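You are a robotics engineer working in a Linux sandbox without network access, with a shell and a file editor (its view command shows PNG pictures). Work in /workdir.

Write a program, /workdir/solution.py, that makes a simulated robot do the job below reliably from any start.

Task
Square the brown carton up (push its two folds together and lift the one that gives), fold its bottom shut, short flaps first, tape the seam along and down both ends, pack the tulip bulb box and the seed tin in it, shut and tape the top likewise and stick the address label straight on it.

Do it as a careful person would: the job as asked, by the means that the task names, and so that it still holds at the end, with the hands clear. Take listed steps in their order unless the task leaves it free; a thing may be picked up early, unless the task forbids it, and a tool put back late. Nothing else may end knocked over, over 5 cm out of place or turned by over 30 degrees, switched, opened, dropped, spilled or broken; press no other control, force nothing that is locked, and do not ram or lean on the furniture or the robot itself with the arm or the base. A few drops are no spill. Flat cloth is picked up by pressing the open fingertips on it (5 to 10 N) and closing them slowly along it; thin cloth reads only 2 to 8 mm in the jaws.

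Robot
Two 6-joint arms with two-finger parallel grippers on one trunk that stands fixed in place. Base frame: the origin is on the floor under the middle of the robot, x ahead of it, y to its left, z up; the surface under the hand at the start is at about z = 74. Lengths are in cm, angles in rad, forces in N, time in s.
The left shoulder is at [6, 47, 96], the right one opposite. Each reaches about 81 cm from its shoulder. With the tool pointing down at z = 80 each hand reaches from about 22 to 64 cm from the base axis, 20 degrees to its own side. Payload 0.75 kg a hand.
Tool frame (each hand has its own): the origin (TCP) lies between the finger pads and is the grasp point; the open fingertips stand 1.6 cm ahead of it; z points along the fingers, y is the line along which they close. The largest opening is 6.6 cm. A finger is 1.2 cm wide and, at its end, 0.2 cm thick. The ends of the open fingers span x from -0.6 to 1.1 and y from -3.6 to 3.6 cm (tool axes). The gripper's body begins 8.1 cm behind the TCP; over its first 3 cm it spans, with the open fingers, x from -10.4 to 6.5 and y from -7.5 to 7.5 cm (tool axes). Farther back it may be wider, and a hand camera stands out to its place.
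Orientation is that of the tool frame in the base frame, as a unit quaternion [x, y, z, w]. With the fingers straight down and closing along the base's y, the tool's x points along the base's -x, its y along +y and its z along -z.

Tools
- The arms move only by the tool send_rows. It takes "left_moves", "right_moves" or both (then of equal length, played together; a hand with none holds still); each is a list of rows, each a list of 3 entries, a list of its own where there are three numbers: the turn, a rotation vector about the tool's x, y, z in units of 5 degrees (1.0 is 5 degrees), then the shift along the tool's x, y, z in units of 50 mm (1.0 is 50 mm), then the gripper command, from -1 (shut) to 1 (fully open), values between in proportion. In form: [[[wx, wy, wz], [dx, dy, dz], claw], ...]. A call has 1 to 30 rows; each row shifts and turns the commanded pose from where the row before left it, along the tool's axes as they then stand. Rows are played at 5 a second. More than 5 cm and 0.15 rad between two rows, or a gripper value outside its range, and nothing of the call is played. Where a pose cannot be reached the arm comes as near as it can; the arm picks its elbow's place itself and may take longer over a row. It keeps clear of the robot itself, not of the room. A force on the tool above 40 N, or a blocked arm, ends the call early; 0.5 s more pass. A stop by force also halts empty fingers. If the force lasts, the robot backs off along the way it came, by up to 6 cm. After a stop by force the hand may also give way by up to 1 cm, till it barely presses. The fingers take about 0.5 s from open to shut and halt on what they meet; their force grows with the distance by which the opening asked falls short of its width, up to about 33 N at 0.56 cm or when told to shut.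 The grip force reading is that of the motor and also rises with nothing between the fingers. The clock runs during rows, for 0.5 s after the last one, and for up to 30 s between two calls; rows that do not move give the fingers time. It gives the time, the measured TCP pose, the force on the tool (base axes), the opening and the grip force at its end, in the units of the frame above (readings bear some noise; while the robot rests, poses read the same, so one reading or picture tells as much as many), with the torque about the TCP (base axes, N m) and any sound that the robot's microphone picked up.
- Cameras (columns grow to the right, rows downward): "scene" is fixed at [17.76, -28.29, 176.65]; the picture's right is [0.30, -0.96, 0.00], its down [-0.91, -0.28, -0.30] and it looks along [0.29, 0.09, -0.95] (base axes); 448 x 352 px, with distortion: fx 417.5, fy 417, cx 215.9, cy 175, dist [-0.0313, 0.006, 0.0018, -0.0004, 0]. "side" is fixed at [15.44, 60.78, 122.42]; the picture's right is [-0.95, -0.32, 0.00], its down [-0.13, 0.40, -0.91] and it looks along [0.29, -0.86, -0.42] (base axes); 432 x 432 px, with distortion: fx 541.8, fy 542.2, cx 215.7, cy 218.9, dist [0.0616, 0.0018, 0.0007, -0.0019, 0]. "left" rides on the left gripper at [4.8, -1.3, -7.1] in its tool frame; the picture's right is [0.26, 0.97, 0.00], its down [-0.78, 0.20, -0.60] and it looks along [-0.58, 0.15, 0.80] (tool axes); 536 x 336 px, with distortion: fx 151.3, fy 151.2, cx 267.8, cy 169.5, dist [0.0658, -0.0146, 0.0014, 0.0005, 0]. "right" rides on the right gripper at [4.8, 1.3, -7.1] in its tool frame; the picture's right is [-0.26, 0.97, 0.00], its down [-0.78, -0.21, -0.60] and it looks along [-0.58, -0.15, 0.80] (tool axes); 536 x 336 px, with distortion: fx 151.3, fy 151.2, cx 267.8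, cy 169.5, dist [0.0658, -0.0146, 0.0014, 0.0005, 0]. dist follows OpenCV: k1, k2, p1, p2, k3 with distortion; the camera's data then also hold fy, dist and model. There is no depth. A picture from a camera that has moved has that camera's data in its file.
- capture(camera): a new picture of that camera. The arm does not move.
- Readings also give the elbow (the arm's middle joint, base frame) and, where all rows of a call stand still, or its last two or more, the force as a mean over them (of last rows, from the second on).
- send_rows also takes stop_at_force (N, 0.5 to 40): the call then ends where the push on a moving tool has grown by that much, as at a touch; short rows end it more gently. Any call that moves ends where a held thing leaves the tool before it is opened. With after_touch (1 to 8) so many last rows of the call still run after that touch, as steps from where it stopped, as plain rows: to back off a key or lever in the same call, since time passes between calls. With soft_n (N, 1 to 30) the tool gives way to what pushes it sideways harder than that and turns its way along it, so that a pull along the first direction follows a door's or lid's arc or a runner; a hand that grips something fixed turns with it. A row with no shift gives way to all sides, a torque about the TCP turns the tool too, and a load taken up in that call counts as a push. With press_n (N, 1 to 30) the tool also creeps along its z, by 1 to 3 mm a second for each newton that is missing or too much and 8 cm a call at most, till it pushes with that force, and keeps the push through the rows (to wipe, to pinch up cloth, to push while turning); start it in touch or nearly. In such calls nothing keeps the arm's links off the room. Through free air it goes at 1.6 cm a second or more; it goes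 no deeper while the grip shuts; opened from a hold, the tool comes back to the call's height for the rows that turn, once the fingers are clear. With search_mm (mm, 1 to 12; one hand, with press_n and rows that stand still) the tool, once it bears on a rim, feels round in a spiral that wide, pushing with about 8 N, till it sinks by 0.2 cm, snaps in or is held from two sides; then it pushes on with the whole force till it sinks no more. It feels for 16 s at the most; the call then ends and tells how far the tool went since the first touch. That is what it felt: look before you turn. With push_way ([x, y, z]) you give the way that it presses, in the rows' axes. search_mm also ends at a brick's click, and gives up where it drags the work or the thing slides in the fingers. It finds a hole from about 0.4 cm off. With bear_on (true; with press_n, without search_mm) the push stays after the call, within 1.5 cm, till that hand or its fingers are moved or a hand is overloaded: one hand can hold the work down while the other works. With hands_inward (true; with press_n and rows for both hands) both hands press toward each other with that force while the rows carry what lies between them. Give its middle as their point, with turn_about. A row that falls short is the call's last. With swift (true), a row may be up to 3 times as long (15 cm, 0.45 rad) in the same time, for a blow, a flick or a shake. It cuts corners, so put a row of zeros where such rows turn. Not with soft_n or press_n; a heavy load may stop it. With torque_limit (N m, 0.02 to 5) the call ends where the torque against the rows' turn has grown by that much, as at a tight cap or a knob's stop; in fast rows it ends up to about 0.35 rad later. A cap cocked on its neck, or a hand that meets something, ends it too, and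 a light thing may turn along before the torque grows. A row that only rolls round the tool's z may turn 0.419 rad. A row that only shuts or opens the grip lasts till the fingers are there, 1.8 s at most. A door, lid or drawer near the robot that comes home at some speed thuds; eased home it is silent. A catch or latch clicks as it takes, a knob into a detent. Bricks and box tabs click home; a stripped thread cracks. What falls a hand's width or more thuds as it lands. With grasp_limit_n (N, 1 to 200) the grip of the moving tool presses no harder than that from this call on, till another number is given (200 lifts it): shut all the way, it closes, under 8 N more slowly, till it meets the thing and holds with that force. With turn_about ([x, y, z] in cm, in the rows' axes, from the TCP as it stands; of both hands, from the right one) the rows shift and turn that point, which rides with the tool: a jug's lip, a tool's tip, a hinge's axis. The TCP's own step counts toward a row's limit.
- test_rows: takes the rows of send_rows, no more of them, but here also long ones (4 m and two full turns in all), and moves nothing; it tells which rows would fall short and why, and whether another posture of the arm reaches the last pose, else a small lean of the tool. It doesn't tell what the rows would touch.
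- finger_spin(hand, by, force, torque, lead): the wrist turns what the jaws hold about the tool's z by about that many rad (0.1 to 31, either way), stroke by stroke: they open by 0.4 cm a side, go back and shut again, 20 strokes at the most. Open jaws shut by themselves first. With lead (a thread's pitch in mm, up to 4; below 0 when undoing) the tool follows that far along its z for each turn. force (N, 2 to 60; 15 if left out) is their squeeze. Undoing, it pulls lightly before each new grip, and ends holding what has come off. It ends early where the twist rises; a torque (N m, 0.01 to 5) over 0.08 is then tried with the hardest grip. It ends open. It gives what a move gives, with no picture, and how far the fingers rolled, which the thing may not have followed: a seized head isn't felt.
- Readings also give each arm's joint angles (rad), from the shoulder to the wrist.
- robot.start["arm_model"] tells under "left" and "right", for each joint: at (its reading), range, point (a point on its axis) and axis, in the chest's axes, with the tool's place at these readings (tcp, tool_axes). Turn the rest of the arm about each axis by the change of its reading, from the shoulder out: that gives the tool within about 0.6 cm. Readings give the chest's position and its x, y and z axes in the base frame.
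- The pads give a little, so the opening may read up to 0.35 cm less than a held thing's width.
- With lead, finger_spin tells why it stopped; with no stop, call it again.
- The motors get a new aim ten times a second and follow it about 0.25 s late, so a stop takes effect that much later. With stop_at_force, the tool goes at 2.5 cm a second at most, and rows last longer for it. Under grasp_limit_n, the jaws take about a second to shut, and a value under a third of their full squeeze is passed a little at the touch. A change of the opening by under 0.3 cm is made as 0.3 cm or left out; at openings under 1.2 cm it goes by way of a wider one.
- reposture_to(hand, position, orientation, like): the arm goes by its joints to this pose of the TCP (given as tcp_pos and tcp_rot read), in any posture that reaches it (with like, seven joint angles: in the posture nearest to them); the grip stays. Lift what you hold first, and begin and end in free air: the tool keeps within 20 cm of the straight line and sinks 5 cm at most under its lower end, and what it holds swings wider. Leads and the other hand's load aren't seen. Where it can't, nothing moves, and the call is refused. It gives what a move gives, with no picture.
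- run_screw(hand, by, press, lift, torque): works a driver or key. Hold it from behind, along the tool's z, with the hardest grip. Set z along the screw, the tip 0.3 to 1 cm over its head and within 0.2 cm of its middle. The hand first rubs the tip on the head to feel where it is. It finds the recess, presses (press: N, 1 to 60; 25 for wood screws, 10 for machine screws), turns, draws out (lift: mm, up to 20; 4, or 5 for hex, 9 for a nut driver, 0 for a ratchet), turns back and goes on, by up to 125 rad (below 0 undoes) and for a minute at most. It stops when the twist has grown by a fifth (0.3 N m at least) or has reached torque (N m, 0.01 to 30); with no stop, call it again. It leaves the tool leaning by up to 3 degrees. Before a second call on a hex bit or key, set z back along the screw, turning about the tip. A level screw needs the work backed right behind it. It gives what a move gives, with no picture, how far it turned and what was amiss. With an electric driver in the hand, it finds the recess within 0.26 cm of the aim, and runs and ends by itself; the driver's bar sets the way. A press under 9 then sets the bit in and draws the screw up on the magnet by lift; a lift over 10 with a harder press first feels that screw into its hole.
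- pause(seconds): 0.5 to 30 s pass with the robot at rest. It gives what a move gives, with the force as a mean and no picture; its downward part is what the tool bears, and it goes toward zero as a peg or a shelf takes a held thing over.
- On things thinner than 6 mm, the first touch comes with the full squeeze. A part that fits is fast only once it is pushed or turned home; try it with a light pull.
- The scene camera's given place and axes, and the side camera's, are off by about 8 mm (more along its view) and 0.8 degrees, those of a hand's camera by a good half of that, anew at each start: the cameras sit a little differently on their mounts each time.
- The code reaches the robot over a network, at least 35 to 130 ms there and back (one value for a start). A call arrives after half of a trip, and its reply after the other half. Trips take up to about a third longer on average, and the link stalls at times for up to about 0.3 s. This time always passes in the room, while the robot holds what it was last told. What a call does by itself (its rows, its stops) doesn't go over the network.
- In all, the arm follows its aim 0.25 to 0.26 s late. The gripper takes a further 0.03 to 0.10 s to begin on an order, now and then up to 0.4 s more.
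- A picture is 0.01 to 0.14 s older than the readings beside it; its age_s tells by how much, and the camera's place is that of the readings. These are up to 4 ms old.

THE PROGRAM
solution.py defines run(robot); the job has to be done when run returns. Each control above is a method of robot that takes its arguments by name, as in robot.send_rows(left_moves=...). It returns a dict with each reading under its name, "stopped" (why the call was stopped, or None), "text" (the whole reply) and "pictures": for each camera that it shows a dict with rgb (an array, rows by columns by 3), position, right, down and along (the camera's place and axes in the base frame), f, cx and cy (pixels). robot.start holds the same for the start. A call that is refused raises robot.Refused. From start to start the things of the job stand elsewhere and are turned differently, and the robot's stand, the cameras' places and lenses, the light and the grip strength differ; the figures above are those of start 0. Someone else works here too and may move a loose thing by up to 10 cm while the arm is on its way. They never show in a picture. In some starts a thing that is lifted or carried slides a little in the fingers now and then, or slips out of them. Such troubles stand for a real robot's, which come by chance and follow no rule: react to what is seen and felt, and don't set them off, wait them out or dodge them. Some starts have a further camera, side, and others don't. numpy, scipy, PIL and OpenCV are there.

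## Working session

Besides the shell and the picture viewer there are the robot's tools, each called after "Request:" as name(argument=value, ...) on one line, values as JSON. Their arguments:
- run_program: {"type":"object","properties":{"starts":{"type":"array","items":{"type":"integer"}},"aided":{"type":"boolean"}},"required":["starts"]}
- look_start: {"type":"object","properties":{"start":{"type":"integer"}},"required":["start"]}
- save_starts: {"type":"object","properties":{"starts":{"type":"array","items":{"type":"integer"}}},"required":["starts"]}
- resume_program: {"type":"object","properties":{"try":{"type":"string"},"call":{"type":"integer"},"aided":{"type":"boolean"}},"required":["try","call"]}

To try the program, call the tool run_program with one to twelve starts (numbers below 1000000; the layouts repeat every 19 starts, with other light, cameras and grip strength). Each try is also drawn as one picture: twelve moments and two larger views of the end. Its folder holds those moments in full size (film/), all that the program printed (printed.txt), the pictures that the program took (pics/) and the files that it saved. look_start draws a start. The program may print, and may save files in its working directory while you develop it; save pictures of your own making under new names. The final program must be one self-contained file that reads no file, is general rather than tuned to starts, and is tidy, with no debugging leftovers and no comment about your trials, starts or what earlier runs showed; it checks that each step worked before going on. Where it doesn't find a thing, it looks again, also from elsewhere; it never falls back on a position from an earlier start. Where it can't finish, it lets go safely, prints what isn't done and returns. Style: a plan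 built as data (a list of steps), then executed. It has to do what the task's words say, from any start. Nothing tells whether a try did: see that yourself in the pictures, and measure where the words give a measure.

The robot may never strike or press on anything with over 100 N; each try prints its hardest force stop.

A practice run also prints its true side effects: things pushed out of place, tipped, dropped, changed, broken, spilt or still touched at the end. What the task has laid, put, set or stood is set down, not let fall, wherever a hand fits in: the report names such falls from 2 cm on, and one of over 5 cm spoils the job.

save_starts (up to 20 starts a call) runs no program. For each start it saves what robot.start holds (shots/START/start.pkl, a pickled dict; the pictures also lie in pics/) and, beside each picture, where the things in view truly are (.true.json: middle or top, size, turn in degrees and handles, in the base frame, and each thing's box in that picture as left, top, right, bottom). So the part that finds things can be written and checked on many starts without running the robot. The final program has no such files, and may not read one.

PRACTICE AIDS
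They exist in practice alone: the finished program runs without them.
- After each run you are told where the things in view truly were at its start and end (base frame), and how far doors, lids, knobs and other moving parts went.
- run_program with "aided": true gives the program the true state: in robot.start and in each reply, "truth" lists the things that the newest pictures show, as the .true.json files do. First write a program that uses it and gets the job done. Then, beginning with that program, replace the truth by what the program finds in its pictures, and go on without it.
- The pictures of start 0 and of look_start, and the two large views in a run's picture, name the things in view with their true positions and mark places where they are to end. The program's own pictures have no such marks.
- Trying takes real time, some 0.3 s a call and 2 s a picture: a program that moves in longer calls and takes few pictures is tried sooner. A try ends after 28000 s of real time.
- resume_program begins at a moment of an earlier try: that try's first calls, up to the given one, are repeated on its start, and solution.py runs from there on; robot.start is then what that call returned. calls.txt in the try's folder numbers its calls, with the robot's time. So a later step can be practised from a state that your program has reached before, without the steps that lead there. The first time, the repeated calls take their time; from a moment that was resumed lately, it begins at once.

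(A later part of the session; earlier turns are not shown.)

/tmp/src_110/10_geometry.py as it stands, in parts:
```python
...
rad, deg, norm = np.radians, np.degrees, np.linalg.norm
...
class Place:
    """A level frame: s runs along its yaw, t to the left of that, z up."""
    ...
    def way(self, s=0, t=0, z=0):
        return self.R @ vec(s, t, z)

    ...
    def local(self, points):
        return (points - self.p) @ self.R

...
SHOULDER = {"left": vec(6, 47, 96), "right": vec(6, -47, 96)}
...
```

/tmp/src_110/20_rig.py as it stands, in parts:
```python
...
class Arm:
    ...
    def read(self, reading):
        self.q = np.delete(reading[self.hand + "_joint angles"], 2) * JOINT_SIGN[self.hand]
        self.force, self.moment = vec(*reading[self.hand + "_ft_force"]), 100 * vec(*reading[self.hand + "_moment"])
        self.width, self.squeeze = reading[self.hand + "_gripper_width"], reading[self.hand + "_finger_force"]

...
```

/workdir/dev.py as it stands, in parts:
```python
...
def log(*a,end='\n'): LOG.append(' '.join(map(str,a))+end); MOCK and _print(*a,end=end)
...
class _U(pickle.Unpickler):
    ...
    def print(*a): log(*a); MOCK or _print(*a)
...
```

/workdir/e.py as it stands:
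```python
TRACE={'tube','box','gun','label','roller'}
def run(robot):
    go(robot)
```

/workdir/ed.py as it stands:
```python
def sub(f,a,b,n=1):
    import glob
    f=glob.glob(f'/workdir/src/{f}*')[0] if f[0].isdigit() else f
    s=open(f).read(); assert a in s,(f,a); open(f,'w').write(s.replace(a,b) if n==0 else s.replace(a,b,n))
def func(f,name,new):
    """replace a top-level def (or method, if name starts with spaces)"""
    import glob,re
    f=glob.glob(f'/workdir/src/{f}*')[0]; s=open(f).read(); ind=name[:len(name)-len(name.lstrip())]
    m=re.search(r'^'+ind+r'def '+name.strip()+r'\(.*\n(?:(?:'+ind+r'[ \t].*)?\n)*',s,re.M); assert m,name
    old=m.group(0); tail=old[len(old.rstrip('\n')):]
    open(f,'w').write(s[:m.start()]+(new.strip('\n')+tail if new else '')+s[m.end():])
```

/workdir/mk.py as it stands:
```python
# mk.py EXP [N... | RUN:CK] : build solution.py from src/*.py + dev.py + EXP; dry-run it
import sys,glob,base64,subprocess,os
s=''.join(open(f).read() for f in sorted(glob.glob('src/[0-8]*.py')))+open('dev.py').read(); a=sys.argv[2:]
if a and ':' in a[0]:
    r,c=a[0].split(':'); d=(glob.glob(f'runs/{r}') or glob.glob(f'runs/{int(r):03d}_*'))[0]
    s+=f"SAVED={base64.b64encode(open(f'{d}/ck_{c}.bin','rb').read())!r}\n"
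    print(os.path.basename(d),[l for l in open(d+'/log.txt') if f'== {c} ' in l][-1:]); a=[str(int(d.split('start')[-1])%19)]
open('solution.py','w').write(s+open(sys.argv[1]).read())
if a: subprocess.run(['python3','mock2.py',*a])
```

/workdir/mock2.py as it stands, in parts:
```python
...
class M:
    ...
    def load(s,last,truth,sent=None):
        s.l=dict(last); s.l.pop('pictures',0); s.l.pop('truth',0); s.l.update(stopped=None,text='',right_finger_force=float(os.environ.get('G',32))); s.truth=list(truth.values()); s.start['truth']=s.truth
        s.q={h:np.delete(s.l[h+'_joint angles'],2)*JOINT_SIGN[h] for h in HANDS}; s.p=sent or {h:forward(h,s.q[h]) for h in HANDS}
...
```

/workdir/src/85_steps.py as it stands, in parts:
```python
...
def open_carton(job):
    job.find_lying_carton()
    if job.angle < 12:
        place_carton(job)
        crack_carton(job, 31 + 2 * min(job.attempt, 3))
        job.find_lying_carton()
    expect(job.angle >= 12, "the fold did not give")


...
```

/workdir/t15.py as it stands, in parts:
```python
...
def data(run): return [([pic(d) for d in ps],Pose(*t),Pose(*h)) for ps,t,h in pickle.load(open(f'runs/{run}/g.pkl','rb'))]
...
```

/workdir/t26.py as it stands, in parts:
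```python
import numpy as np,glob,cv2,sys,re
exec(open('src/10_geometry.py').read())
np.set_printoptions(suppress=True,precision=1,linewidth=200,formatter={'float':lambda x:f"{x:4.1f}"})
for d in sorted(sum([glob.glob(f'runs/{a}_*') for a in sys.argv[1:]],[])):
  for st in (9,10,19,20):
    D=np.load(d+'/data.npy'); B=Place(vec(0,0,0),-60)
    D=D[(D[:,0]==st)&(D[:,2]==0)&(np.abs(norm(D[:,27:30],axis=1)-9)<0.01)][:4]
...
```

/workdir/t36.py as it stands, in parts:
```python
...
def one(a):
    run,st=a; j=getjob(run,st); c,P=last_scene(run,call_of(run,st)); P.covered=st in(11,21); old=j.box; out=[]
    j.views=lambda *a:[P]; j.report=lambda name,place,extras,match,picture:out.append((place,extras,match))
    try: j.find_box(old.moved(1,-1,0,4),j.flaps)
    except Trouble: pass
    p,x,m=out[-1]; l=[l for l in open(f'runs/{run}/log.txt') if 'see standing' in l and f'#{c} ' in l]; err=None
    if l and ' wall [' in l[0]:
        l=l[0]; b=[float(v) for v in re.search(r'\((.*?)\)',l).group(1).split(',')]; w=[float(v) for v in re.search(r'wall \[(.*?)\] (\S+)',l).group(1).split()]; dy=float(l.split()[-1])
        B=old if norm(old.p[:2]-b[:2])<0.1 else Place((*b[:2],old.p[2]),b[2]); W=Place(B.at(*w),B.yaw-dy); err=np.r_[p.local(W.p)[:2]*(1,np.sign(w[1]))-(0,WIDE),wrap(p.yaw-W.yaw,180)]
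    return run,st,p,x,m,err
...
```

```bash
cd /workdir && cat > t41.py <<'E'
import numpy as np,glob,cv2,sys,re
exec(open('src/10_geometry.py').read())
np.set_printoptions(suppress=True,precision=1,linewidth=200,formatter={'float':lambda x:f"{x:.0f}"})
for d in sorted(sum([glob.glob(f'runs/{a}_*') for a in sys.argv[1:]],[])):
    D=np.load(d+'/data.npy'); t=open(d+'/log.txt').read()
    if '## 5 ' not in t: continue
    tries=t.split('## 6 ')[0].split('## 5 ')[1:]; R=D[(D[:,0]==5)&(D[:,2]==1)]; o=d[5:].replace('_start',' ')
    for T in tries:
        see=re.findall(r'carton \((.*?)\) \[(.*?)\].*?#(\d+)',T)
        if len(see)<2: continue
        x,y,a=map(float,see[-2][0].split(',')); P=Place((x,y,74),a); r=R[(R[:,1]>int(see[-2][2]))&(R[:,1]<int(see[-1][2]))&(norm(R[:,27:30],axis=1)>14)]
        o+=f" | d{-P.local(SHOULDER['right'])[1]:.0f} P{norm(r[1:4,27:30],axis=1)} F{r[1:4,21:24]@P.way(1)} {'ok' if float(see[-1][1])>12 else 'NO'}"
    print(o)
E
python3 t41.py 105 107; grep -n "^STIFFNESS\|^FRICTION\|^HAND\|^SAG" src/10_geometry.py
```

```text
105 20 | d32 P[31 31 31] F[23 23 23] ok
105 32 | d37 P[28 28 27] F[22 21 21] ok
105 36 | d40 P[22 22 22] F[19 19 19] NO | d40 P[23 23 22] F[19 18 19] ok
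105 37 | d30 P[31 31 31] F[22 24 25] NO | d32 P[33 33 33] F[24 27 27] ok
105 41 | d28 P[31 31 31] F[21 22 24] ok
105 44 | d34 P[31 31 31] F[23 23 26] ok
105 46 | d34 P[31 31 31] F[24 24 26] ok
107 20 | d31 P[31 31 31] F[24 23 24] NO | d31 P[33 33 33] F[24 24 27] NO | d31 P[35 35 35] F[24 25 27] ok
107 32 | d38 P[26 26 26] F[19 19 16] ok
107 36 | d38 P[24 24 24] F[19 19 20] NO | d39 P[24 24 23] F[19 19 20] NO | d39 P[23 23 23] F[17 18 20] ok
107 37 | d30 P[31 31 31] F[25 25 26] NO | d31 P[33 33 33] F[25 25 26] NO | d31 P[35 35 35] F[27 27 29] ok
107 38 | d29 P[31 31 31] F[22 21 23] ok
107 39 | d32 P[31 31 31] F[22 22 24] NO | d32 P[33 33 33] F[24 25 26] ok
107 40 | d25 P[31 31 31] F[22 22 23] ok
107 42 | d26 P[31 31 31] F[23 21 21] ok
107 45 | d27 P[31 31 31] F[25 24 26] NO | d27 P[33 33 33] F[28 24 26] ok
107 48 | d36 P[27 27 26] F[20 23 22] NO | d36 P[27 27 26] F[21 23 23] NO | d37 P[27 27 25] F[21 21 22] NO | d37 P[27 27 26] F[20 20 21] ok
107 49 | d28 P[31 31 31] F[21 23 24] NO | d28 P[33 33 33] F[20 24 26] ok
107 50 | d24 P[31 31 31] F[20 21 18] NO | d25 P[33 33 33] F[22 22 26] NO | d23 P[35 35 35] F[17 19 20] NO | d25 P[37 37 37] F[22 23 24] NO | d25 P[39 39 39] F[27 27 28] ok
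21:HANDS = ("left", "right")
158:STIFFNESS = vec(80, 320, 320, 60, 200, 11)  # N m / rad
159:FRICTION = rad(vec(0.1, 0.75, 0.55, 0.2, 0.25, 0.2))  # how far a joint rests short of its aim
160:SAG = rad(vec(0, 0.9, 0.5, 0, 0, 0))
```

```bash
cd /workdir && python3 - <<'E'
from ed import *
sub('85','31 + 2 * min(job.attempt, 3)','36 + 2 * min(job.attempt, 3)')
E
python3 mk.py e.py 4 | cut -c1-200 | tail -2
```

```text
4 calls 411 rows 2962 14s {'7.stand_carton r stand': 0.5, '14.go r gun': 0.4}
```

Request:
run_program(starts=[20,32,36,45,48,50,49,43,47,52,53,54], aided=true)

```text
start 20: the program ran to its end; ended at 1129 s after 755 calls; force stops 0; side effects: none; picture: runs/111_start20/film.png
truly, at the start (base frame, cm): brown carton middle [45.0, -22.0, 74.2], turned -90.0 degrees; tulip bulb box middle [40.5, -3.3, 77.5], turned -2.0 degrees; brown carton inside top [40.5, -22.0, 81.8], turned -90.0 degrees; seed tin middle [47.4, 8.4, 77.7], turned -31.0 degrees; address label middle [59.0, 1.5, 81.5], turned -90.0 degrees; brown carton left bottom flap middle [36.5, -19.0, 74.8], turned to 0.0 degrees (shut 90.0, open 0.0); brown carton front bottom flap middle [36.1, -22.0, 74.2], turned to 0.0 degrees (shut 90.0, open 0.0); brown carton left wall middle [45.0, -19.0, 74.8], turned to 2.0 degrees (shut 90.0, open 0.0); brown carton back bottom flap middle [36.1, -37.0, 75.1], turned to 0.0 degrees (shut 90.0, open 0.0); label feeder middle [61.6, 1.5, 77.7], turned -90.0 degrees; brown carton back wall middle [45.0, -37.0, 75.1], turned to 178.0 degrees (shut 90.0, open 0.0); brown carton right bottom flap middle [36.5, -40.0, 74.4], turned to -0.0 degrees (shut 90.0, open 0.0); brown carton left top flap middle [53.5, -19.0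, 74.8], turned to 0.0 degrees (shut 90.0, open 0.0); brown carton front top flap middle [53.9, -22.0, 74.2], turned to 0.0 degrees (shut 90.0, open 0.0); brown carton right wall middle [45.0, -40.0, 74.4], turned to 2.0 degrees (shut 90.0, open 0.0); brown carton back top flap middle [53.9, -37.0, 75.1], turned to 0.0 degrees (shut 90.0, open 0.0)
truly, at the end (base frame, cm): brown carton middle [50.1, -11.9, 79.2], turned -60.0 degrees; tulip bulb box middle [44.2, -15.3, 77.8], turned 28.0 degrees; brown carton inside top [43.4, -15.8, 74.8], turned -60.0 degrees; seed tin middle [42.2, -10.0, 78.5], turned 134.0 degrees; address label middle [46.2, -14.1, 84.5], turned -152.0 degrees
truly, parts that move: brown carton left bottom flap turns from 90 (shut) to 0 (open) degrees: 0 at the start, 0 to 94.1 on the way, 89.7 at the end; brown carton front bottom flap turns from 90 (shut) to 0 (open) degrees: 0 at the start, 0 to 90.3 on the way, 90 at the end; brown carton left wall turns from 90 (shut) to 0 (open) degrees: 2 at the start, 2 to 135 on the way, 89.1 at the end; brown carton back bottom flap turns from 90 (shut) to 0 (open) degrees: 0 at the start, -6 to 90.4 on the way, 90 at the end; brown carton back wall turns from 90 (shut) to 0 (open) degrees: 178 at the start, 45 to 178 on the way, 90.9 at the end; brown carton right bottom flap turns from 90 (shut) to 0 (open) degrees: -0 at the start, -0 to 132.4 on the way, 89.7 at the end; brown carton left top flap turns from 90 (shut) to 0 (open) degrees: 0 at the start, -2.2 to 94.4 on the way, 90 at the end; brown carton front top flap turns from 90 (shut) to 0 (open) degrees: 0 at the start, -1.5 to 90.5 on the way, 90.3 at the end
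Trouble with 'push the folds together and lift one': stopped in row 5 (right hand): the arm was blocked; the commanded pose is now the measured one

start 32: the program ran to its end; ended at 337 s after 208 calls; force stops 0; side effects: none; picture: runs/111_start32/film.png
truly, at the start (base frame, cm): brown carton middle [30.0, -22.0, 74.2], turned -90.0 degrees; tulip bulb box middle [24.3, -0.1, 77.5], turned -107.0 degrees; brown carton inside top [25.5, -22.0, 81.8], turned -90.0 degrees; seed tin middle [35.9, 10.0, 77.7], turned -171.0 degrees; address label middle [44.0, 1.5, 81.5], turned -90.0 degrees; label feeder middle [46.6, 1.5, 77.7], turned -90.0 degrees; brown carton left top flap middle [38.5, -19.0, 74.8], turned to 0.0 degrees (shut 90.0, open 0.0); brown carton left wall middle [30.0, -19.0, 74.8], turned to 2.0 degrees (shut 90.0, open 0.0); brown carton back top flap middle [38.9, -37.0, 75.1], turned to 0.0 degrees (shut 90.0, open 0.0); brown carton back wall middle [30.0, -37.0, 75.1], turned to 178.0 degrees (shut 90.0, open 0.0); brown carton right top flap middle [38.5, -40.0, 74.4], turned to -0.0 degrees (shut 90.0, open 0.0); brown carton front top flap middle [38.9, -22.0, 74.2], turned to 0.0 degrees (shut 90.0, open 0.0); brown carton right wall middle [30.0, -40.0, 74.4], turned to 2.0 degrees (shut 90.0, open 0.0); brown carton left bottom flap middle [21.5, -19.0, 74.8], turned to 0.0 degrees (shut 90.0, open 0.0); brown carton back bottom flap middle [21.1, -37.0, 75.1], turned to 0.0 degrees (shut 90.0, open 0.0); brown carton front bottom flap middle [21.1, -22.0, 74.2], turned to 0.0 degrees (shut 90.0, open 0.0)
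truly, at the end (base frame, cm): brown carton middle [37.9, -30.3, 74.2], turned -72.0 degrees; tulip bulb box middle [45.8, 17.9, 77.5], turned -107.0 degrees; brown carton inside top [33.7, -31.6, 81.8], turned -72.0 degrees; seed tin middle [37.9, 25.9, 77.7], turned -171.0 degrees; address label middle [44.0, 1.5, 81.5], turned -90.0 degrees; brown carton back bottom flap middle [29.5, -33.0, 89.5], turned to 0.0 degrees (shut 90.0, open 0.0); brown carton right bottom flap middle [33.1, -43.0, 81.8], turned to -0.0 degrees (shut 90.0, open 0.0); red tape gun middle [33.9, -60.1, 76.9], turned 10.0 degrees; brown carton right wall middle [41.2, -40.5, 81.9], turned to 89.8 degrees (shut 90.0, open 0.0); brown carton back wall middle [37.9, -30.3, 89.5], turned to 90.2 degrees (shut 90.0, open 0.0); brown carton front bottom flap middle [29.5, -33.0, 74.2], turned to 0.1 degrees (shut 90.0, open 0.0)
truly, parts that move: brown carton left top flap turns from 90 (shut) to 0 (open) degrees: 0 at the start, 0 to 3 on the way, 1.3 at the end; brown carton left wall turns from 90 (shut) to 0 (open) degrees: 2 at the start, 2 to 135 on the way, 89.8 at the end; brown carton back top flap turns from 90 (shut) to 0 (open) degrees: 0 at the start, -0.6 to 0 on the way, -0.6 at the end; brown carton back wall turns from 90 (shut) to 0 (open) degrees: 178 at the start, 45 to 178 on the way, 90.2 at the end; brown carton right top flap turns from 90 (shut) to 0 (open) degrees: -0 at the start, -0 to -0 on the way, -0 at the end; brown carton front top flap turns from 90 (shut) to 0 (open) degrees: 0 at the start, 0 to 0.1 on the way, 0.1 at the end; brown carton right wall turns from 90 (shut) to 0 (open) degrees: 2 at the start, 2 to 135 on the way, 89.8 at the end; brown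 carton left bottom flap turns from 90 (shut) to 0 (open) degrees: 0 at the start, 0 to 0 on the way, 0 at the end
Trouble with 'slide the flat carton to where there is room': the flat carton did not come along
Trouble with 'stand the carton bottom up': the right hand fell short
GAVE UP at 7

start 36: the program ran to its end; ended at 572 s after 360 calls; force stops 0; side effects: none; picture: runs/111_start36/film.png
truly, at the start (base frame, cm): brown carton middle [30.2, -12.2, 74.2], turned -66.0 degrees; tulip bulb box middle [31.0, 6.0, 77.5], turned 15.0 degrees; brown carton inside top [26.1, -14.0, 81.8], turned -66.0 degrees; seed tin middle [22.3, 15.3, 77.7], turned -105.0 degrees; address label middle [36.1, 19.0, 81.5], turned -54.0 degrees; label feeder middle [38.2, 20.5, 77.7], turned -54.0 degrees; brown carton back top flap middle [44.4, -22.3, 75.1], turned to 0.0 degrees (shut 90.0, open 0.0); brown carton back wall middle [36.2, -25.9, 75.1], turned to 178.0 degrees (shut 90.0, open 0.0); brown carton front top flap middle [38.3, -8.6, 74.2], turned to 0.0 degrees (shut 90.0, open 0.0); brown carton right top flap middle [45.2, -25.2, 74.4], turned to -0.0 degrees (shut 90.0, open 0.0); brown carton right wall middle [37.5, -28.7, 74.4], turned to 2.0 degrees (shut 90.0, open 0.0); brown carton left top flap middle [36.7, -6.0, 74.8], turned to 0.0 degrees (shut 90.0, open 0.0); brown carton left wall middle [28.9, -9.5, 74.8], turned to 2.0 degrees (shut 90.0, open 0.0); brown carton back bottom flap middle [28.1, -29.5, 75.1], turned to 0.0 degrees (shut 90.0, open 0.0); brown carton right bottom flap middle [29.7, -32.1, 74.4], turned to -0.0 degrees (shut 90.0, open 0.0); brown carton front bottom flap middle [22.0, -15.8, 74.2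], turned to 0.0 degrees (shut 90.0, open 0.0)
truly, at the end (base frame, cm): brown carton middle [38.7, -35.2, 86.6], turned 7.0 degrees; tulip bulb box middle [31.9, 33.9, 77.5], turned 15.0 degrees; brown carton inside top [37.7, -27.6, 91.1], turned 7.0 degrees; seed tin middle [23.7, 23.6, 77.7], turned -103.0 degrees; address label middle [36.1, 19.0, 81.5], turned -54.0 degrees; brown carton front bottom flap middle [38.7, -35.2, 95.5], turned to -0.4 degrees (shut 90.0, open 0.0); brown carton left bottom flap middle [30.9, -28.6, 92.8], turned to 66.4 degrees (shut 90.0, open 0.0); brown carton left wall middle [27.4, -28.9, 86.6], turned to 87.4 degrees (shut 90.0, open 0.0); red tape gun middle [37.8, -53.2, 76.9], turned 11.0 degrees; label feeder middle [38.2, 20.5, 77.7], turned -54.0 degrees; brown carton left top flap middle [27.4, -28.9, 78.1], turned to 0.0 degrees (shut 90.0, open 0.0); brown carton front top flap middle [38.7, -34.8, 77.8], turned to 5.1 degrees (shut 90.0, open 0.0)
truly, parts that move: brown carton back top flap turns from 90 (shut) to 0 (open) degrees: 0 at the start, -3.5 to 1.1 on the way, -1.5 at the end; brown carton back wall turns from 90 (shut) to 0 (open) degrees: 178 at the start, 45 to 178 on the way, 92.6 at the end; brown carton front top flap turns from 90 (shut) to 0 (open) degrees: 0 at the start, 0 to 17.1 on the way, 5.1 at the end; brown carton right top flap turns from 90 (shut) to 0 (open) degrees: -0 at the start, -0 to 0.4 on the way, 0.4 at the end; brown carton right wall turns from 90 (shut) to 0 (open) degrees: 2 at the start, 2 to 135 on the way, 87.4 at the end; brown carton left top flap turns from 90 (shut) to 0 (open) degrees: 0 at the start, 0 to 0 on the way, 0 at the end; brown carton left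 wall turns from 90 (shut) to 0 (open) degrees: 2 at the start, 2 to 135 on the way, 87.4 at the end; brown carton back bottom flap turns from 90 (shut) to 0 (open) degrees: 0 at the start, -7.7 to 12.4 on the way, 0.1 at the end
Trouble with 'stand the seed tin out of the way': the seed tin has been moved
Trouble with 'slide the flat carton to where there is room': the flat carton did not come along
Trouble with 'push the folds together and lift one': the fold did not give
Trouble with 'fold the bottom's near long flap': the standing carton is not to be seen
Trouble with 'fold the bottom's far long flap': the left hand cannot work at [ 23. -29. 100.]
Trouble with 'fold the bottom's far long flap': the left hand cannot work at [ 23. -29. 100.]
Trouble with 'fold the bottom's far long flap': the left hand cannot work at [ 23. -29. 100.]
Trouble with 'fold the bottom's far long flap': the left hand cannot work at [ 23. -29. 100.]
GAVE UP at 9

start 45: the program ran to its end; ended at 988 s after 681 calls; force stops 0; side effects: seed tin was let fall 2 cm into its place; picture: runs/111_start45/film.png
truly, at the start (base frame, cm): brown carton middle [35.8, -10.6, 74.2], turned -88.0 degrees; tulip bulb box middle [29.3, 10.2, 77.5], turned 1.0 degrees; brown carton inside top [31.4, -10.8, 81.8], turned -88.0 degrees; seed tin middle [27.2, 18.5, 77.7], turned -98.0 degrees; address label middle [48.2, 11.4, 81.5], turned -112.0 degrees; label feeder middle [50.6, 10.4, 77.7], turned -112.0 degrees; brown carton left bottom flap middle [27.2, -7.9, 74.8], turned to 0.0 degrees (shut 90.0, open 0.0); brown carton front bottom flap middle [26.9, -10.9, 74.2], turned to 0.0 degrees (shut 90.0, open 0.0); brown carton left wall middle [35.7, -7.6, 74.8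], turned to 2.0 degrees (shut 90.0, open 0.0); brown carton left top flap middle [44.2, -7.2, 74.8], turned to 0.0 degrees (shut 90.0, open 0.0); brown carton back bottom flap middle [27.5, -25.9, 75.1], turned to 0.0 degrees (shut 90.0, open 0.0); brown carton back wall middle [36.4, -25.6, 75.1], turned to 178.0 degrees (shut 90.0, open 0.0); brown carton front top flap middle [44.7, -10.2, 74.2], turned to 0.0 degrees (shut 90.0, open 0.0); brown carton right bottom flap middle [28.0, -28.9, 74.4], turned to -0.0 degrees (shut 90.0, open 0.0); brown carton right wall middle [36.5, -28.6, 74.4], turned to 2.0 degrees (shut 90.0, open 0.0); brown carton back top flap middle [45.3, -25.2, 75.1], turned to 0.0 degrees (shut 90.0, open 0.0)
truly, at the end (base frame, cm): brown carton middle [45.8, -6.1, 79.2], turned -62.0 degrees; tulip bulb box middle [39.1, -10.6, 77.8], turned 30.0 degrees; brown carton inside top [39.0, -9.8, 74.8], turned -62.0 degrees; seed tin middle [38.6, -4.1, 78.5], turned 12.0 degrees; address label middle [41.9, -8.5, 84.5], turned -156.0 degrees; red tape gun middle [35.9, -49.0, 76.9], turned 19.0 degrees
truly, parts that move: brown carton left bottom flap turns from 90 (shut) to 0 (open) degrees: 0 at the start, 0 to 99.2 on the way, 89.7 at the end; brown carton front bottom flap turns from 90 (shut) to 0 (open) degrees: 0 at the start, -9.4 to 90.3 on the way, 90 at the end; brown carton left wall turns from 90 (shut) to 0 (open) degrees: 2 at the start, 2 to 135 on the way, 88.1 at the end; brown carton left top flap turns from 90 (shut) to 0 (open) degrees: 0 at the start, -2.2 to 101.8 on the way, 90 at the end; brown carton back bottom flap turns from 90 (shut) to 0 (open) degrees: 0 at the start, -11 to 90.3 on the way, 90 at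 the end; brown carton back wall turns from 90 (shut) to 0 (open) degrees: 178 at the start, 45 to 178 on the way, 91.9 at the end; brown carton front top flap turns from 90 (shut) to 0 (open) degrees: 0 at the start, 0 to 90.3 on the way, 90.3 at the end; brown carton right bottom flap turns from 90 (shut) to 0 (open) degrees: -0 at the start, -0 to 123.7 on the way, 89.7 at the end

start 48: the program ran to its end; ended at 1066 s after 724 calls; force stops 0; side effects: none; picture: runs/111_start48/film.png
truly, at the start (base frame, cm): brown carton middle [30.9, -13.8, 74.2], turned -74.0 degrees; tulip bulb box middle [30.0, 10.5, 77.5], turned 23.0 degrees; brown carton inside top [26.6, -15.1, 81.8], turned -74.0 degrees; seed tin middle [35.3, 21.9, 77.7], turned -112.0 degrees; address label middle [49.9, 14.2, 81.5], turned -83.0 degrees; brown carton left wall middle [30.1, -10.9, 74.8], turned to 2.0 degrees (shut 90.0, open 0.0); label feeder middle [52.5, 14.5, 77.7], turned -83.0 degrees; brown carton left bottom flap middle [21.9, -13.3, 74.8], turned to 0.0 degrees (shut 90.0, open 0.0); brown carton front bottom flap middle [22.4, -16.3, 74.2], turned to 0.0 degrees (shut 90.0, open 0.0); brown carton left top flap middle [38.3, -8.6, 74.8], turned to 0.0 degrees (shut 90.0, open 0.0); brown carton back wall middle [35.0, -28.3, 75.1], turned to 178.0 degrees (shut 90.0, open 0.0); brown carton front top flap middle [39.5, -11.4, 74.2], turned to 0.0 degrees (shut 90.0, open 0.0); brown carton back bottom flap middle [26.5, -30.7, 75.1], turned to 0.0 degrees (shut 90.0, open 0.0); brown carton back top flap middle [43.6, -25.8, 75.1], turned to 0.0 degrees (shut 90.0, open 0.0); red tape gun middle [39.8, -49.7, 76.9], turned 9.0 degrees
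truly, at the end (base frame, cm): brown carton middle [47.8, -5.7, 79.2], turned -61.0 degrees; tulip bulb box middle [41.2, -9.5, 77.8], turned 26.0 degrees; brown carton inside top [41.1, -9.4, 74.8], turned -61.0 degrees; seed tin middle [39.8, -4.0, 78.5], turned -4.0 degrees; address label middle [49.9, 14.2, 81.5], turned -83.0 degrees; red tape gun middle [36.8, -48.2, 78.9], turned -16.0 degrees
truly, parts that move: brown carton left wall turns from 90 (shut) to 0 (open) degrees: 2 at the start, 2 to 135 on the way, 89 at the end; brown carton left bottom flap turns from 90 (shut) to 0 (open) degrees: 0 at the start, 0 to 98.9 on the way, 89.7 at the end; brown carton front bottom flap turns from 90 (shut) to 0 (open) degrees: 0 at the start, 0 to 90.3 on the way, 90 at the end; brown carton left top flap turns from 90 (shut) to 0 (open) degrees: 0 at the start, -1.5 to 96.2 on the way, 90 at the end; brown carton back wall turns from 90 (shut) to 0 (open) degrees: 178 at the start, 45 to 178 on the way, 91 at the end; brown carton front top flap turns from 90 (shut) to 0 (open) degrees: 0 at the start, -0.2 to 90.3 on the way, 90.3 at the end; brown carton back bottom flap turns from 90 (shut) to 0 (open) degrees: 0 at the start, -8 to 90.3 on the way, 90 at the end; brown carton back top flap turns from 90 (shut) to 0 (open) degrees: 0 at the start, -0.5 to 90.3 on the way, 90.3 at the end
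Trouble with 'push the folds together and lift one': the fold did not give
Trouble with 'put the tape gun back again': stopped in row 10 (right hand): the held thing left the tool; the commanded pose is now the measured one
Trouble with 'put the tape gun back again': the tape gun is not to be seen
Trouble with 'put the tape gun back again': the tape gun is not to be seen
Trouble with 'put the tape gun back again': the tape gun is not to be seen
GAVE UP at 23

start 50: the program ran to its end; ended at 408 s after 257 calls; force stops 0; side effects: none; picture: runs/111_start50/film.png
truly, at the start (base frame, cm): brown carton middle [45.9, -5.9, 74.2], turned -100.0 degrees; tulip bulb box middle [26.7, 6.6, 77.5], turned -68.0 degrees; brown carton inside top [41.6, -5.1, 81.8], turned -100.0 degrees; seed tin middle [24.9, 21.4, 77.7], turned -17.0 degrees; address label middle [45.7, 14.2, 81.5], turned -67.0 degrees; label feeder middle [48.0, 15.3, 77.7], turned -67.0 degrees; brown carton front bottom flap middle [37.2, -4.4, 74.2], turned to 0.0 degrees (shut 90.0, open 0.0); brown carton left bottom flap middle [38.1, -1.5, 74.8], turned to 0.0 degrees (shut 90.0, open 0.0); brown carton back bottom flap middle [34.6, -19.2, 75.1], turned to 0.0 degrees (shut 90.0, open 0.0); brown carton right bottom flap middle [34.5, -22.2, 74.4], turned to -0.0 degrees (shut 90.0, open 0.0); brown carton left wall middle [46.5, -2.9, 74.8], turned to 2.0 degrees (shut 90.0, open 0.0); brown carton back wall middle [43.4, -20.7, 75.1], turned to 178.0 degrees (shut 90.0, open 0.0); brown carton right wall middle [42.9, -23.7, 74.4], turned to 2.0 degrees (shut 90.0, open 0.0); brown carton left top flap middle [54.8, -4.4, 74.8], turned to 0.0 degrees (shut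 90.0, open 0.0); brown carton front top flap middle [54.7, -7.4, 74.2], turned to 0.0 degrees (shut 90.0, open 0.0); brown carton back top flap middle [52.1, -22.2, 75.1], turned to 0.0 degrees (shut 90.0, open 0.0)
truly, at the end (base frame, cm): brown carton middle [33.3, -15.6, 86.6], turned -20.0 degrees; tulip bulb box middle [38.5, 29.7, 77.5], turned -8.0 degrees; brown carton inside top [36.0, -8.4, 91.1], turned -20.0 degrees; seed tin middle [24.6, 27.9, 77.7], turned -18.0 degrees; address label middle [45.7, 14.2, 81.5], turned -67.0 degrees; red tape gun middle [42.8, -58.4, 76.9], turned 19.0 degrees
truly, parts that move: brown carton front bottom flap turns from 90 (shut) to 0 (open) degrees: 0 at the start, -1.3 to 0.1 on the way, -1.2 at the end; brown carton left bottom flap turns from 90 (shut) to 0 (open) degrees: 0 at the start, 0 to 0 on the way, 0 at the end; brown carton back bottom flap turns from 90 (shut) to 0 (open) degrees: 0 at the start, -11.6 to 2.1 on the way, 1.3 at the end; brown carton right bottom flap turns from 90 (shut) to 0 (open) degrees: -0 at the start, -0 to -0 on the way, -0 at the end; brown carton left wall turns from 90 (shut) to 0 (open) degrees: 2 at the start, 2 to 135 on the way, 65.3 at the end; brown carton back wall turns from 90 (shut) to 0 (open) degrees: 178 at the start, 45 to 178 on the way, 114.7 at the end; brown carton right wall turns from 90 (shut) to 0 (open) degrees: 2 at the start, 2 to 135 on the way, 65.3 at the end; brown carton left top flap turns from 90 (shut) to 0 (open) degrees: 0 at the start, 0 to 0 on the way, 0 at the end
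Trouble with 'stand the tulip bulb box out of the way': stopped in row 5 (left hand): the held thing left the tool; the commanded pose is now the measured one
Trouble with 'fold the bottom's short flaps': the standing carton is not to be seen
Trouble with 'fold the bottom's short flaps': the standing carton is not to be seen
GAVE UP at 8

start 49: the program ran to its end; ended at 1220 s after 800 calls; force stops 0; side effects: none; picture: runs/111_start49/film.png
truly, at the start (base frame, cm): brown carton middle [35.0, -27.0, 74.2], turned -90.0 degrees; tulip bulb box middle [38.7, -7.2, 77.5], turned -97.0 degrees; brown carton inside top [30.5, -27.0, 81.8], turned -90.0 degrees; seed tin middle [28.4, -9.9, 77.7], turned 46.0 degrees; address label middle [49.0, -3.5, 81.5], turned -90.0 degrees; brown carton left bottom flap middle [26.5, -24.0, 74.8], turned to 0.0 degrees (shut 90.0, open 0.0); label feeder middle [51.6, -3.5, 77.7], turned -90.0 degrees; brown carton left wall middle [35.0, -24.0, 74.8], turned to 2.0 degrees (shut 90.0, open 0.0); brown carton front bottom flap middle [26.1, -27.0, 74.2], turned to 0.0 degrees (shut 90.0, open 0.0); brown carton left top flap middle [43.5, -24.0, 74.8], turned to 0.0 degrees (shut 90.0, open 0.0); brown carton back bottom flap middle [26.1, -42.0, 75.1], turned to 0.0 degrees (shut 90.0, open 0.0); brown carton back wall middle [35.0, -42.0, 75.1], turned to 178.0 degrees (shut 90.0, open 0.0); brown carton right bottom flap middle [26.5, -45.0, 74.4], turned to -0.0 degrees (shut 90.0, open 0.0); brown carton right wall middle [35.0, -45.0, 74.4], turned to 2.0 degrees (shut 90.0, open 0.0); brown carton front top flap middle [43.9, -27.0, 74.2], turned to 0.0 degrees (shut 90.0, open 0.0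); brown carton back top flap middle [43.9, -42.0, 75.1], turned to 0.0 degrees (shut 90.0, open 0.0)
truly, at the end (base frame, cm): brown carton middle [42.5, -17.8, 79.2], turned -75.0 degrees; tulip bulb box middle [35.8, -19.8, 77.8], turned 13.0 degrees; brown carton inside top [35.1, -19.8, 74.8], turned -75.0 degrees; seed tin middle [35.3, -14.3, 78.5], turned 147.0 degrees; address label middle [38.7, -18.8, 84.5], turned -166.0 degrees; red tape gun middle [38.7, -65.4, 76.9], turned 10.0 degrees
truly, parts that move: brown carton left bottom flap turns from 90 (shut) to 0 (open) degrees: 0 at the start, 0 to 104.8 on the way, 89.7 at the end; brown carton left wall turns from 90 (shut) to 0 (open) degrees: 2 at the start, 2 to 135 on the way, 88.5 at the end; brown carton front bottom flap turns from 90 (shut) to 0 (open) degrees: 0 at the start, -1.5 to 90.3 on the way, 90 at the end; brown carton left top flap turns from 90 (shut) to 0 (open) degrees: 0 at the start, -1.5 to 96.5 on the way, 90 at the end; brown carton back bottom flap turns from 90 (shut) to 0 (open) degrees: 0 at the start, -9.6 to 90.5 on the way, 90 at the end; brown carton back wall turns from 90 (shut) to 0 (open) degrees: 178 at the start, 45 to 178 on the way, 91.5 at the end; brown carton right bottom flap turns from 90 (shut) to 0 (open) degrees: -0 at the start, -0 to 136.1 on the way, 89.7 at the end; brown carton right wall turns from 90 (shut) to 0 (open) degrees: 2 at the start, 2 to 135 on the way, 88.5 at the end
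Trouble with 'stand the tulip bulb box out of the way': the tulip bulb box has been moved
Trouble with 'push the folds together and lift one': the fold did not give
Trouble with 'fold the bottom's far long flap': the far flap did not fold

start 43: the program ran to its end; ended at 1173 s after 814 calls; force stops 0; side effects: seed tin was let fall 3 cm into its place; picture: runs/111_start43/film.png
truly, at the start (base frame, cm): brown carton middle [38.9, -20.7, 74.2], turned -83.0 degrees; tulip bulb box middle [37.7, 1.1, 77.5], turned -22.0 degrees; brown carton inside top [34.4, -21.3, 81.8], turned -83.0 degrees; seed tin middle [34.9, 12.7, 77.7], turned 31.0 degrees; address label middle [59.1, 3.6, 81.5], turned -65.0 degrees; brown carton back wall middle [40.6, -35.6, 75.1], turned to 178.0 degrees (shut 90.0, open 0.0); brown carton back bottom flap middle [31.8, -36.7, 75.1], turned to 0.0 degrees (shut 90.0, open 0.0); brown carton right wall middle [41.0, -38.6, 74.4], turned to 2.0 degrees (shut 90.0, open 0.0); brown carton back top flap middle [49.5, -34.6, 75.1], turned to 0.0 degrees (shut 90.0, open 0.0); brown carton right bottom flap middle [32.5, -39.6, 74.4], turned to -0.0 degrees (shut 90.0, open 0.0); brown carton left wall middle [38.5, -17.8, 74.8], turned to 2.0 degrees (shut 90.0, open 0.0); brown carton front bottom flap middle [30.1, -21.8, 74.2], turned to 0.0 degrees (shut 90.0, open 0.0); brown carton front top flap middle [47.7, -19.7, 74.2], turned to 0.0 degrees (shut 90.0, open 0.0); brown carton left bottom flap middle [30.1, -18.7, 74.8], turned to 0.0 degrees (shut 90.0, open 0.0); brown carton left top flap middle [47.0, -16.8, 74.8], turned to 0.0 degrees (shut 90.0, open 0.0); red tape gun middle [42.5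, -56.2, 76.9], turned 11.0 degrees
truly, at the end (base frame, cm): brown carton middle [50.6, -17.3, 79.2], turned -71.0 degrees; tulip bulb box middle [43.6, -20.1, 77.8], turned 19.0 degrees; brown carton inside top [43.4, -19.8, 74.8], turned -71.0 degrees; seed tin middle [43.6, -14.0, 78.5], turned 148.0 degrees; address label middle [47.0, -18.5, 84.5], turned -163.0 degrees; red tape gun middle [42.5, -56.6, 76.9], turned 13.0 degrees
truly, parts that move: brown carton back wall turns from 90 (shut) to 0 (open) degrees: 178 at the start, 45 to 178 on the way, 92.1 at the end; brown carton back bottom flap turns from 90 (shut) to 0 (open) degrees: 0 at the start, -8.3 to 90.3 on the way, 90 at the end; brown carton right wall turns from 90 (shut) to 0 (open) degrees: 2 at the start, 2 to 135 on the way, 87.9 at the end; brown carton back top flap turns from 90 (shut) to 0 (open) degrees: 0 at the start, -0.1 to 90.3 on the way, 89.9 at the end; brown carton right bottom flap turns from 90 (shut) to 0 (open) degrees: -0 at the start, -0 to 134.9 on the way, 89.7 at the end; brown carton left wall turns from 90 (shut) to 0 (open) degrees: 2 at the start, 2 to 135 on the way, 87.9 at the end; brown carton front bottom flap turns from 90 (shut) to 0 (open) degrees: 0 at the start, 0 to 90.3 on the way, 90 at the end; brown carton front top flap turns from 90 (shut) to 0 (open) degrees: 0 at the start, -0.2 to 90.4 on the way, 90.2 at the end
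Trouble with 'make room at the label feeder': the carton did not come along

start 47: the program ran to its end; ended at 1119 s after 803 calls; force stops 0; side effects: none; picture: runs/111_start47/film.png
truly, at the start (base frame, cm): brown carton middle [37.6, -13.2, 74.2], turned -85.0 degrees; tulip bulb box middle [34.9, 6.6, 77.5], turned 53.0 degrees; brown carton inside top [33.2, -13.6, 81.8], turned -85.0 degrees; seed tin middle [35.6, 21.8, 77.7], turned -147.0 degrees; address label middle [51.4, 12.9, 81.5], turned -100.0 degrees; brown carton back wall middle [39.0, -28.2, 75.1], turned to 178.0 degrees (shut 90.0, open 0.0); brown carton back top flap middle [47.8, -27.4, 75.1], turned to 0.0 degrees (shut 90.0, open 0.0); brown carton back bottom flap middle [30.1, -29.0, 75.1], turned to 0.0 degrees (shut 90.0, open 0.0); brown carton front top flap middle [46.5, -12.4, 74.2], turned to 0.0 degrees (shut 90.0, open 0.0); brown carton left wall middle [37.3, -10.2, 74.8], turned to 2.0 degrees (shut 90.0, open 0.0); brown carton left top flap middle [45.8, -9.5, 74.8], turned to 0.0 degrees (shut 90.0, open 0.0); brown carton front bottom flap middle [28.8, -14.0, 74.2], turned to 0.0 degrees (shut 90.0, open 0.0); brown carton left bottom flap middle [28.9, -11.0, 74.8], turned to 0.0 degrees (shut 90.0, open 0.0); label feeder middle [53.9, 12.5, 77.7], turned -100.0 degrees; leaflet middle [75.3, -16.5, 87.3], turned -85.0 degrees; red tape gun middle [47.0, -55.8, 76.9], turned 6.0 degrees
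truly, at the end (base frame, cm): brown carton middle [46.5, -6.1, 79.2], turned -61.0 degrees; tulip bulb box middle [39.7, -10.0, 77.8], turned 26.0 degrees; brown carton inside top [39.7, -9.7, 74.8], turned -61.0 degrees; seed tin middle [38.7, -4.3, 78.5], turned -42.0 degrees; address label middle [43.1, -8.0, 84.5], turned -153.0 degrees; red tape gun middle [47.1, -55.9, 76.9], turned 6.0 degrees
truly, parts that move: brown carton back wall turns from 90 (shut) to 0 (open) degrees: 178 at the start, 45 to 178 on the way, 91.5 at the end; brown carton back top flap turns from 90 (shut) to 0 (open) degrees: 0 at the start, -1 to 90.3 on the way, 90.1 at the end; brown carton back bottom flap turns from 90 (shut) to 0 (open) degrees: 0 at the start, -6.6 to 90.3 on the way, 90 at the end; brown carton front top flap turns from 90 (shut) to 0 (open) degrees: 0 at the start, 0 to 90.3 on the way, 90.3 at the end; brown carton left wall turns from 90 (shut) to 0 (open) degrees: 2 at the start, 2 to 135 on the way, 88.5 at the end; brown carton left top flap turns from 90 (shut) to 0 (open) degrees: 0 at the start, -4.4 to 96.7 on the way, 90 at the end; brown carton front bottom flap turns from 90 (shut) to 0 (open) degrees: 0 at the start, 0 to 90.3 on the way, 90 at the end; brown carton left bottom flap turns from 90 (shut) to 0 (open) degrees: 0 at the start, 0 to 91.5 on the way, 89.7 at the end
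Trouble with 'take the tape gun': stopped in row 7 (right hand): the held thing left the tool; the commanded pose is now the measured one
Trouble with 'tape the bottom': the blade did not cut the tape

start 52: the program ran to its end; ended at 526 s after 328 calls; force stops 0; side effects: none; picture: runs/111_start52/film.png
truly, at the start (base frame, cm): brown carton middle [37.4, -27.1, 74.2], turned -61.0 degrees; tulip bulb box middle [37.4, -5.8, 77.5], turned 174.0 degrees; brown carton inside top [33.5, -29.3, 81.8], turned -61.0 degrees; seed tin middle [35.1, 8.0, 77.7], turned -84.0 degrees; address label middle [53.0, -3.2, 81.5], turned -120.0 degrees; label feeder middle [55.2, -4.5, 77.7], turned -120.0 degrees; brown carton left top flap middle [43.4, -20.4, 74.8], turned to 0.0 degrees (shut 90.0, open 0.0); brown carton left wall middle [35.9, -24.5, 74.8], turned to 2.0 degrees (shut 90.0, open 0.0); brown carton left bottom flap middle [28.5, -28.6, 74.8], turned to 0.0 degrees (shut 90.0, open 0.0); brown carton back wall middle [44.6, -40.3, 75.1], turned to 178.0 degrees (shut 90.0, open 0.0); brown carton front bottom flap middle [29.6, -31.4, 74.2], turned to 0.0 degrees (shut 90.0, open 0.0); brown carton back bottom flap middle [36.8, -44.5, 75.1], turned to 0.0 degrees (shut 90.0, open 0.0); brown carton right wall middle [46.0, -42.9, 74.4], turned to 2.0 degrees (shut 90.0, open 0.0); brown carton right bottom flap middle [38.6, -47.0, 74.4], turned to -0.0 degrees (shut 90.0, open 0.0); brown carton front top flap middle [45.2, -22.9, 74.2], turned to 0.0 degrees (shut 90.0, open 0.0); brown carton back top flap middle [52.4, -36.0, 75.1], turned to 0.0 degrees (shut 90.0, open 0.0)
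truly, at the end (base frame, cm): brown carton middle [33.3, -13.2, 86.6], turned -56.0 degrees; tulip bulb box middle [51.8, 19.7, 77.5], turned 174.0 degrees; brown carton inside top [39.7, -9.0, 91.1], turned -56.0 degrees; seed tin middle [47.1, 9.7, 77.7], turned -85.0 degrees; address label middle [53.0, -3.2, 81.5], turned -120.0 degrees; red tape gun middle [41.5, -66.4, 76.9], turned 34.0 degrees
truly, parts that move: brown carton left top flap turns from 90 (shut) to 0 (open) degrees: 0 at the start, 0 to 0 on the way, 0 at the end; brown carton left wall turns from 90 (shut) to 0 (open) degrees: 2 at the start, 2 to 135 on the way, 83.9 at the end; brown carton left bottom flap turns from 90 (shut) to 0 (open) degrees: 0 at the start, 0 to 83 on the way, 41.4 at the end; brown carton back wall turns from 90 (shut) to 0 (open) degrees: 178 at the start, 45 to 178 on the way, 96.1 at the end; brown carton front bottom flap turns from 90 (shut) to 0 (open) degrees: 0 at the start, -8.5 to 0 on the way, -2.1 at the end; brown carton back bottom flap turns from 90 (shut) to 0 (open) degrees: 0 at the start, -11.3 to 2.1 on the way, -2.7 at the end; brown carton right wall turns from 90 (shut) to 0 (open) degrees: 2 at the start, 2 to 135 on the way, 83.9 at the end; brown carton right bottom flap turns from 90 (shut) to 0 (open) degrees: -0 at the start, -0 to 89.9 on the way, 45.1 at the end
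Trouble with 'fold the bottom's far long flap': the standing carton is not to be seen
Trouble with 'fold the bottom's far long flap': the standing carton is not to be seen
Trouble with 'fold the bottom's far long flap': the standing carton is not to be seen
Trouble with 'fold the bottom's far long flap': the standing carton is not to be seen
GAVE UP at 9

start 53: the program ran to its end; ended at 1483 s after 1003 calls; force stops 0; side effects: none; picture: runs/111_start53/film.png
truly, at the start (base frame, cm): brown carton middle [41.8, -11.2, 74.2], turned -109.0 degrees; tulip bulb box middle [43.5, 11.7, 77.5], turned 92.0 degrees; brown carton inside top [37.6, -9.8, 81.8], turned -109.0 degrees; seed tin middle [30.1, 19.5, 77.7], turned -98.0 degrees; address label middle [59.4, 8.2, 81.5], turned -101.0 degrees; brown carton front bottom flap middle [33.4, -8.4, 74.2], turned to 0.0 degrees (shut 90.0, open 0.0); brown carton left bottom flap middle [34.8, -5.6, 74.8], turned to 0.0 degrees (shut 90.0, open 0.0); brown carton back bottom flap middle [28.6, -22.5, 75.1], turned to 0.0 degrees (shut 90.0, open 0.0); brown carton left wall middle [42.8, -8.4, 74.8], turned to 2.0 degrees (shut 90.0, open 0.0); brown carton back wall middle [37.0, -25.4, 75.1], turned to 178.0 degrees (shut 90.0, open 0.0); brown carton right bottom flap middle [27.9, -25.5, 74.4], turned to -0.0 degrees (shut 90.0, open 0.0); brown carton left top flap middle [50.8, -11.2, 74.8], turned to 0.0 degrees (shut 90.0, open 0.0); brown carton front top flap middle [50.2, -14.1, 74.2], turned to 0.0 degrees (shut 90.0, open 0.0); brown carton back top flap middle [45.4, -28.3, 75.1], turned to 0.0 degrees (shut 90.0, open 0.0); label feeder middle [61.9, 7.7, 77.7], turned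 -101.0 degrees; red tape gun middle [44.5, -49.0, 76.9], turned -6.0 degrees
truly, at the end (base frame, cm): brown carton middle [47.0, -6.5, 79.2], turned -63.0 degrees; tulip bulb box middle [40.2, -10.5, 77.8], turned -154.0 degrees; brown carton inside top [40.2, -10.0, 74.8], turned -63.0 degrees; seed tin middle [39.0, -5.0, 78.5], turned 16.0 degrees; address label middle [43.4, -8.8, 84.5], turned -155.0 degrees; red tape gun middle [44.4, -49.9, 76.9], turned -1.0 degrees
truly, parts that move: brown carton front bottom flap turns from 90 (shut) to 0 (open) degrees: 0 at the start, 0 to 90.3 on the way, 90 at the end; brown carton left bottom flap turns from 90 (shut) to 0 (open) degrees: 0 at the start, 0 to 96.7 on the way, 89.7 at the end; brown carton back bottom flap turns from 90 (shut) to 0 (open) degrees: 0 at the start, -11.2 to 90.3 on the way, 90 at the end; brown carton left wall turns from 90 (shut) to 0 (open) degrees: 2 at the start, 2 to 135 on the way, 87.7 at the end; brown carton back wall turns from 90 (shut) to 0 (open) degrees: 178 at the start, 45 to 178 on the way, 92.3 at the end; brown carton right bottom flap turns from 90 (shut) to 0 (open) degrees: -0 at the start, -0 to 127.8 on the way, 89.7 at the end; brown carton left top flap turns from 90 (shut) to 0 (open) degrees: 0 at the start, -3.7 to 100.4 on the way, 90 at the end; brown carton front top flap turns from 90 (shut) to 0 (open) degrees: 0 at the start, 0 to 90.3 on the way, 90.3 at the end
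Trouble with 'push the folds together and lift one': the fold did not give
Trouble with 'push the folds together and lift one': the fold did not give
Trouble with 'push the folds together and lift one': the fold did not give
Trouble with 'push the folds together and lift one': the fold did not give
Trouble with 'push the folds together and lift one': the fold did not give
Trouble with 'push the folds together and lift one': the fold did not give
Trouble with 'push the folds together and lift one': the fold did not give
Trouble with 'pack the tulip bulb box': the tulip bulb box has been moved

start 54: the program ran to its end; ended at 1086 s after 744 calls; force stops 0; side effects: none; picture: runs/111_start54/film.png
truly, at the start (base frame, cm): tulip bulb box middle [45.8, 0.5, 77.5], turned 90.0 degrees; brown carton inside top [40.5, -17.0, 81.8], turned -90.0 degrees; seed tin middle [51.2, 18.5, 77.7], turned 121.0 degrees; address label middle [59.0, 6.5, 81.5], turned -90.0 degrees; brown carton back bottom flap middle [36.1, -32.0, 75.1], turned to 0.0 degrees (shut 90.0, open 0.0); brown carton back wall middle [45.0, -32.0, 75.1], turned to 178.0 degrees (shut 90.0, open 0.0); brown carton right bottom flap middle [36.5, -35.0, 74.4], turned to -0.0 degrees (shut 90.0, open 0.0); brown carton front bottom flap middle [36.1, -17.0, 74.2], turned to 0.0 degrees (shut 90.0, open 0.0); brown carton left bottom flap middle [36.5, -14.0, 74.8], turned to 0.0 degrees (shut 90.0, open 0.0); brown carton right wall middle [45.0, -35.0, 74.4], turned to 2.0 degrees (shut 90.0, open 0.0); brown carton left wall middle [45.0, -14.0, 74.8], turned to 2.0 degrees (shut 90.0, open 0.0); brown carton back top flap middle [53.9, -32.0, 75.1], turned to 0.0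 degrees (shut 90.0, open 0.0); brown carton right top flap middle [53.5, -35.0, 74.4], turned to -0.0 degrees (shut 90.0, open 0.0); brown carton front top flap middle [53.9, -17.0, 74.2], turned to 0.0 degrees (shut 90.0, open 0.0); brown carton left top flap middle [53.5, -14.0, 74.8], turned to 0.0 degrees (shut 90.0, open 0.0); label feeder middle [61.6, 6.5, 77.7], turned -90.0 degrees
truly, at the end (base frame, cm): brown carton middle [47.0, -6.1, 79.2], turned -61.0 degrees; tulip bulb box middle [40.4, -10.0, 77.8], turned 27.0 degrees; brown carton inside top [40.3, -9.9, 74.8], turned -61.0 degrees; seed tin middle [38.9, -4.6, 78.5], turned -127.0 degrees; address label middle [43.5, -8.1, 84.6], turned -151.0 degrees
truly, parts that move: brown carton back bottom flap turns from 90 (shut) to 0 (open) degrees: 0 at the start, -6.6 to 90.3 on the way, 90 at the end; brown carton back wall turns from 90 (shut) to 0 (open) degrees: 178 at the start, 45 to 178 on the way, 91.3 at the end; brown carton right bottom flap turns from 90 (shut) to 0 (open) degrees: -0 at the start, -0 to 136.6 on the way, 89.7 at the end; brown carton front bottom flap turns from 90 (shut) to 0 (open) degrees: 0 at the start, 0 to 90.3 on the way, 90 at the end; brown carton left bottom flap turns from 90 (shut) to 0 (open) degrees: 0 at the start, 0 to 94.9 on the way, 89.7 at the end; brown carton right wall turns from 90 (shut) to 0 (open) degrees: 2 at the start, 2 to 135 on the way, 88.7 at the end; brown carton left wall turns from 90 (shut) to 0 (open) degrees: 2 at the start, 2 to 135 on the way, 88.7 at the end; brown carton back top flap turns from 90 (shut) to 0 (open) degrees: 0 at the start, 0 to 90.3 on the way, 90.1 at the end
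Trouble with 'push the folds together and lift one': the fold did not give
Trouble with 'push the folds together and lift one': the fold did not give
```

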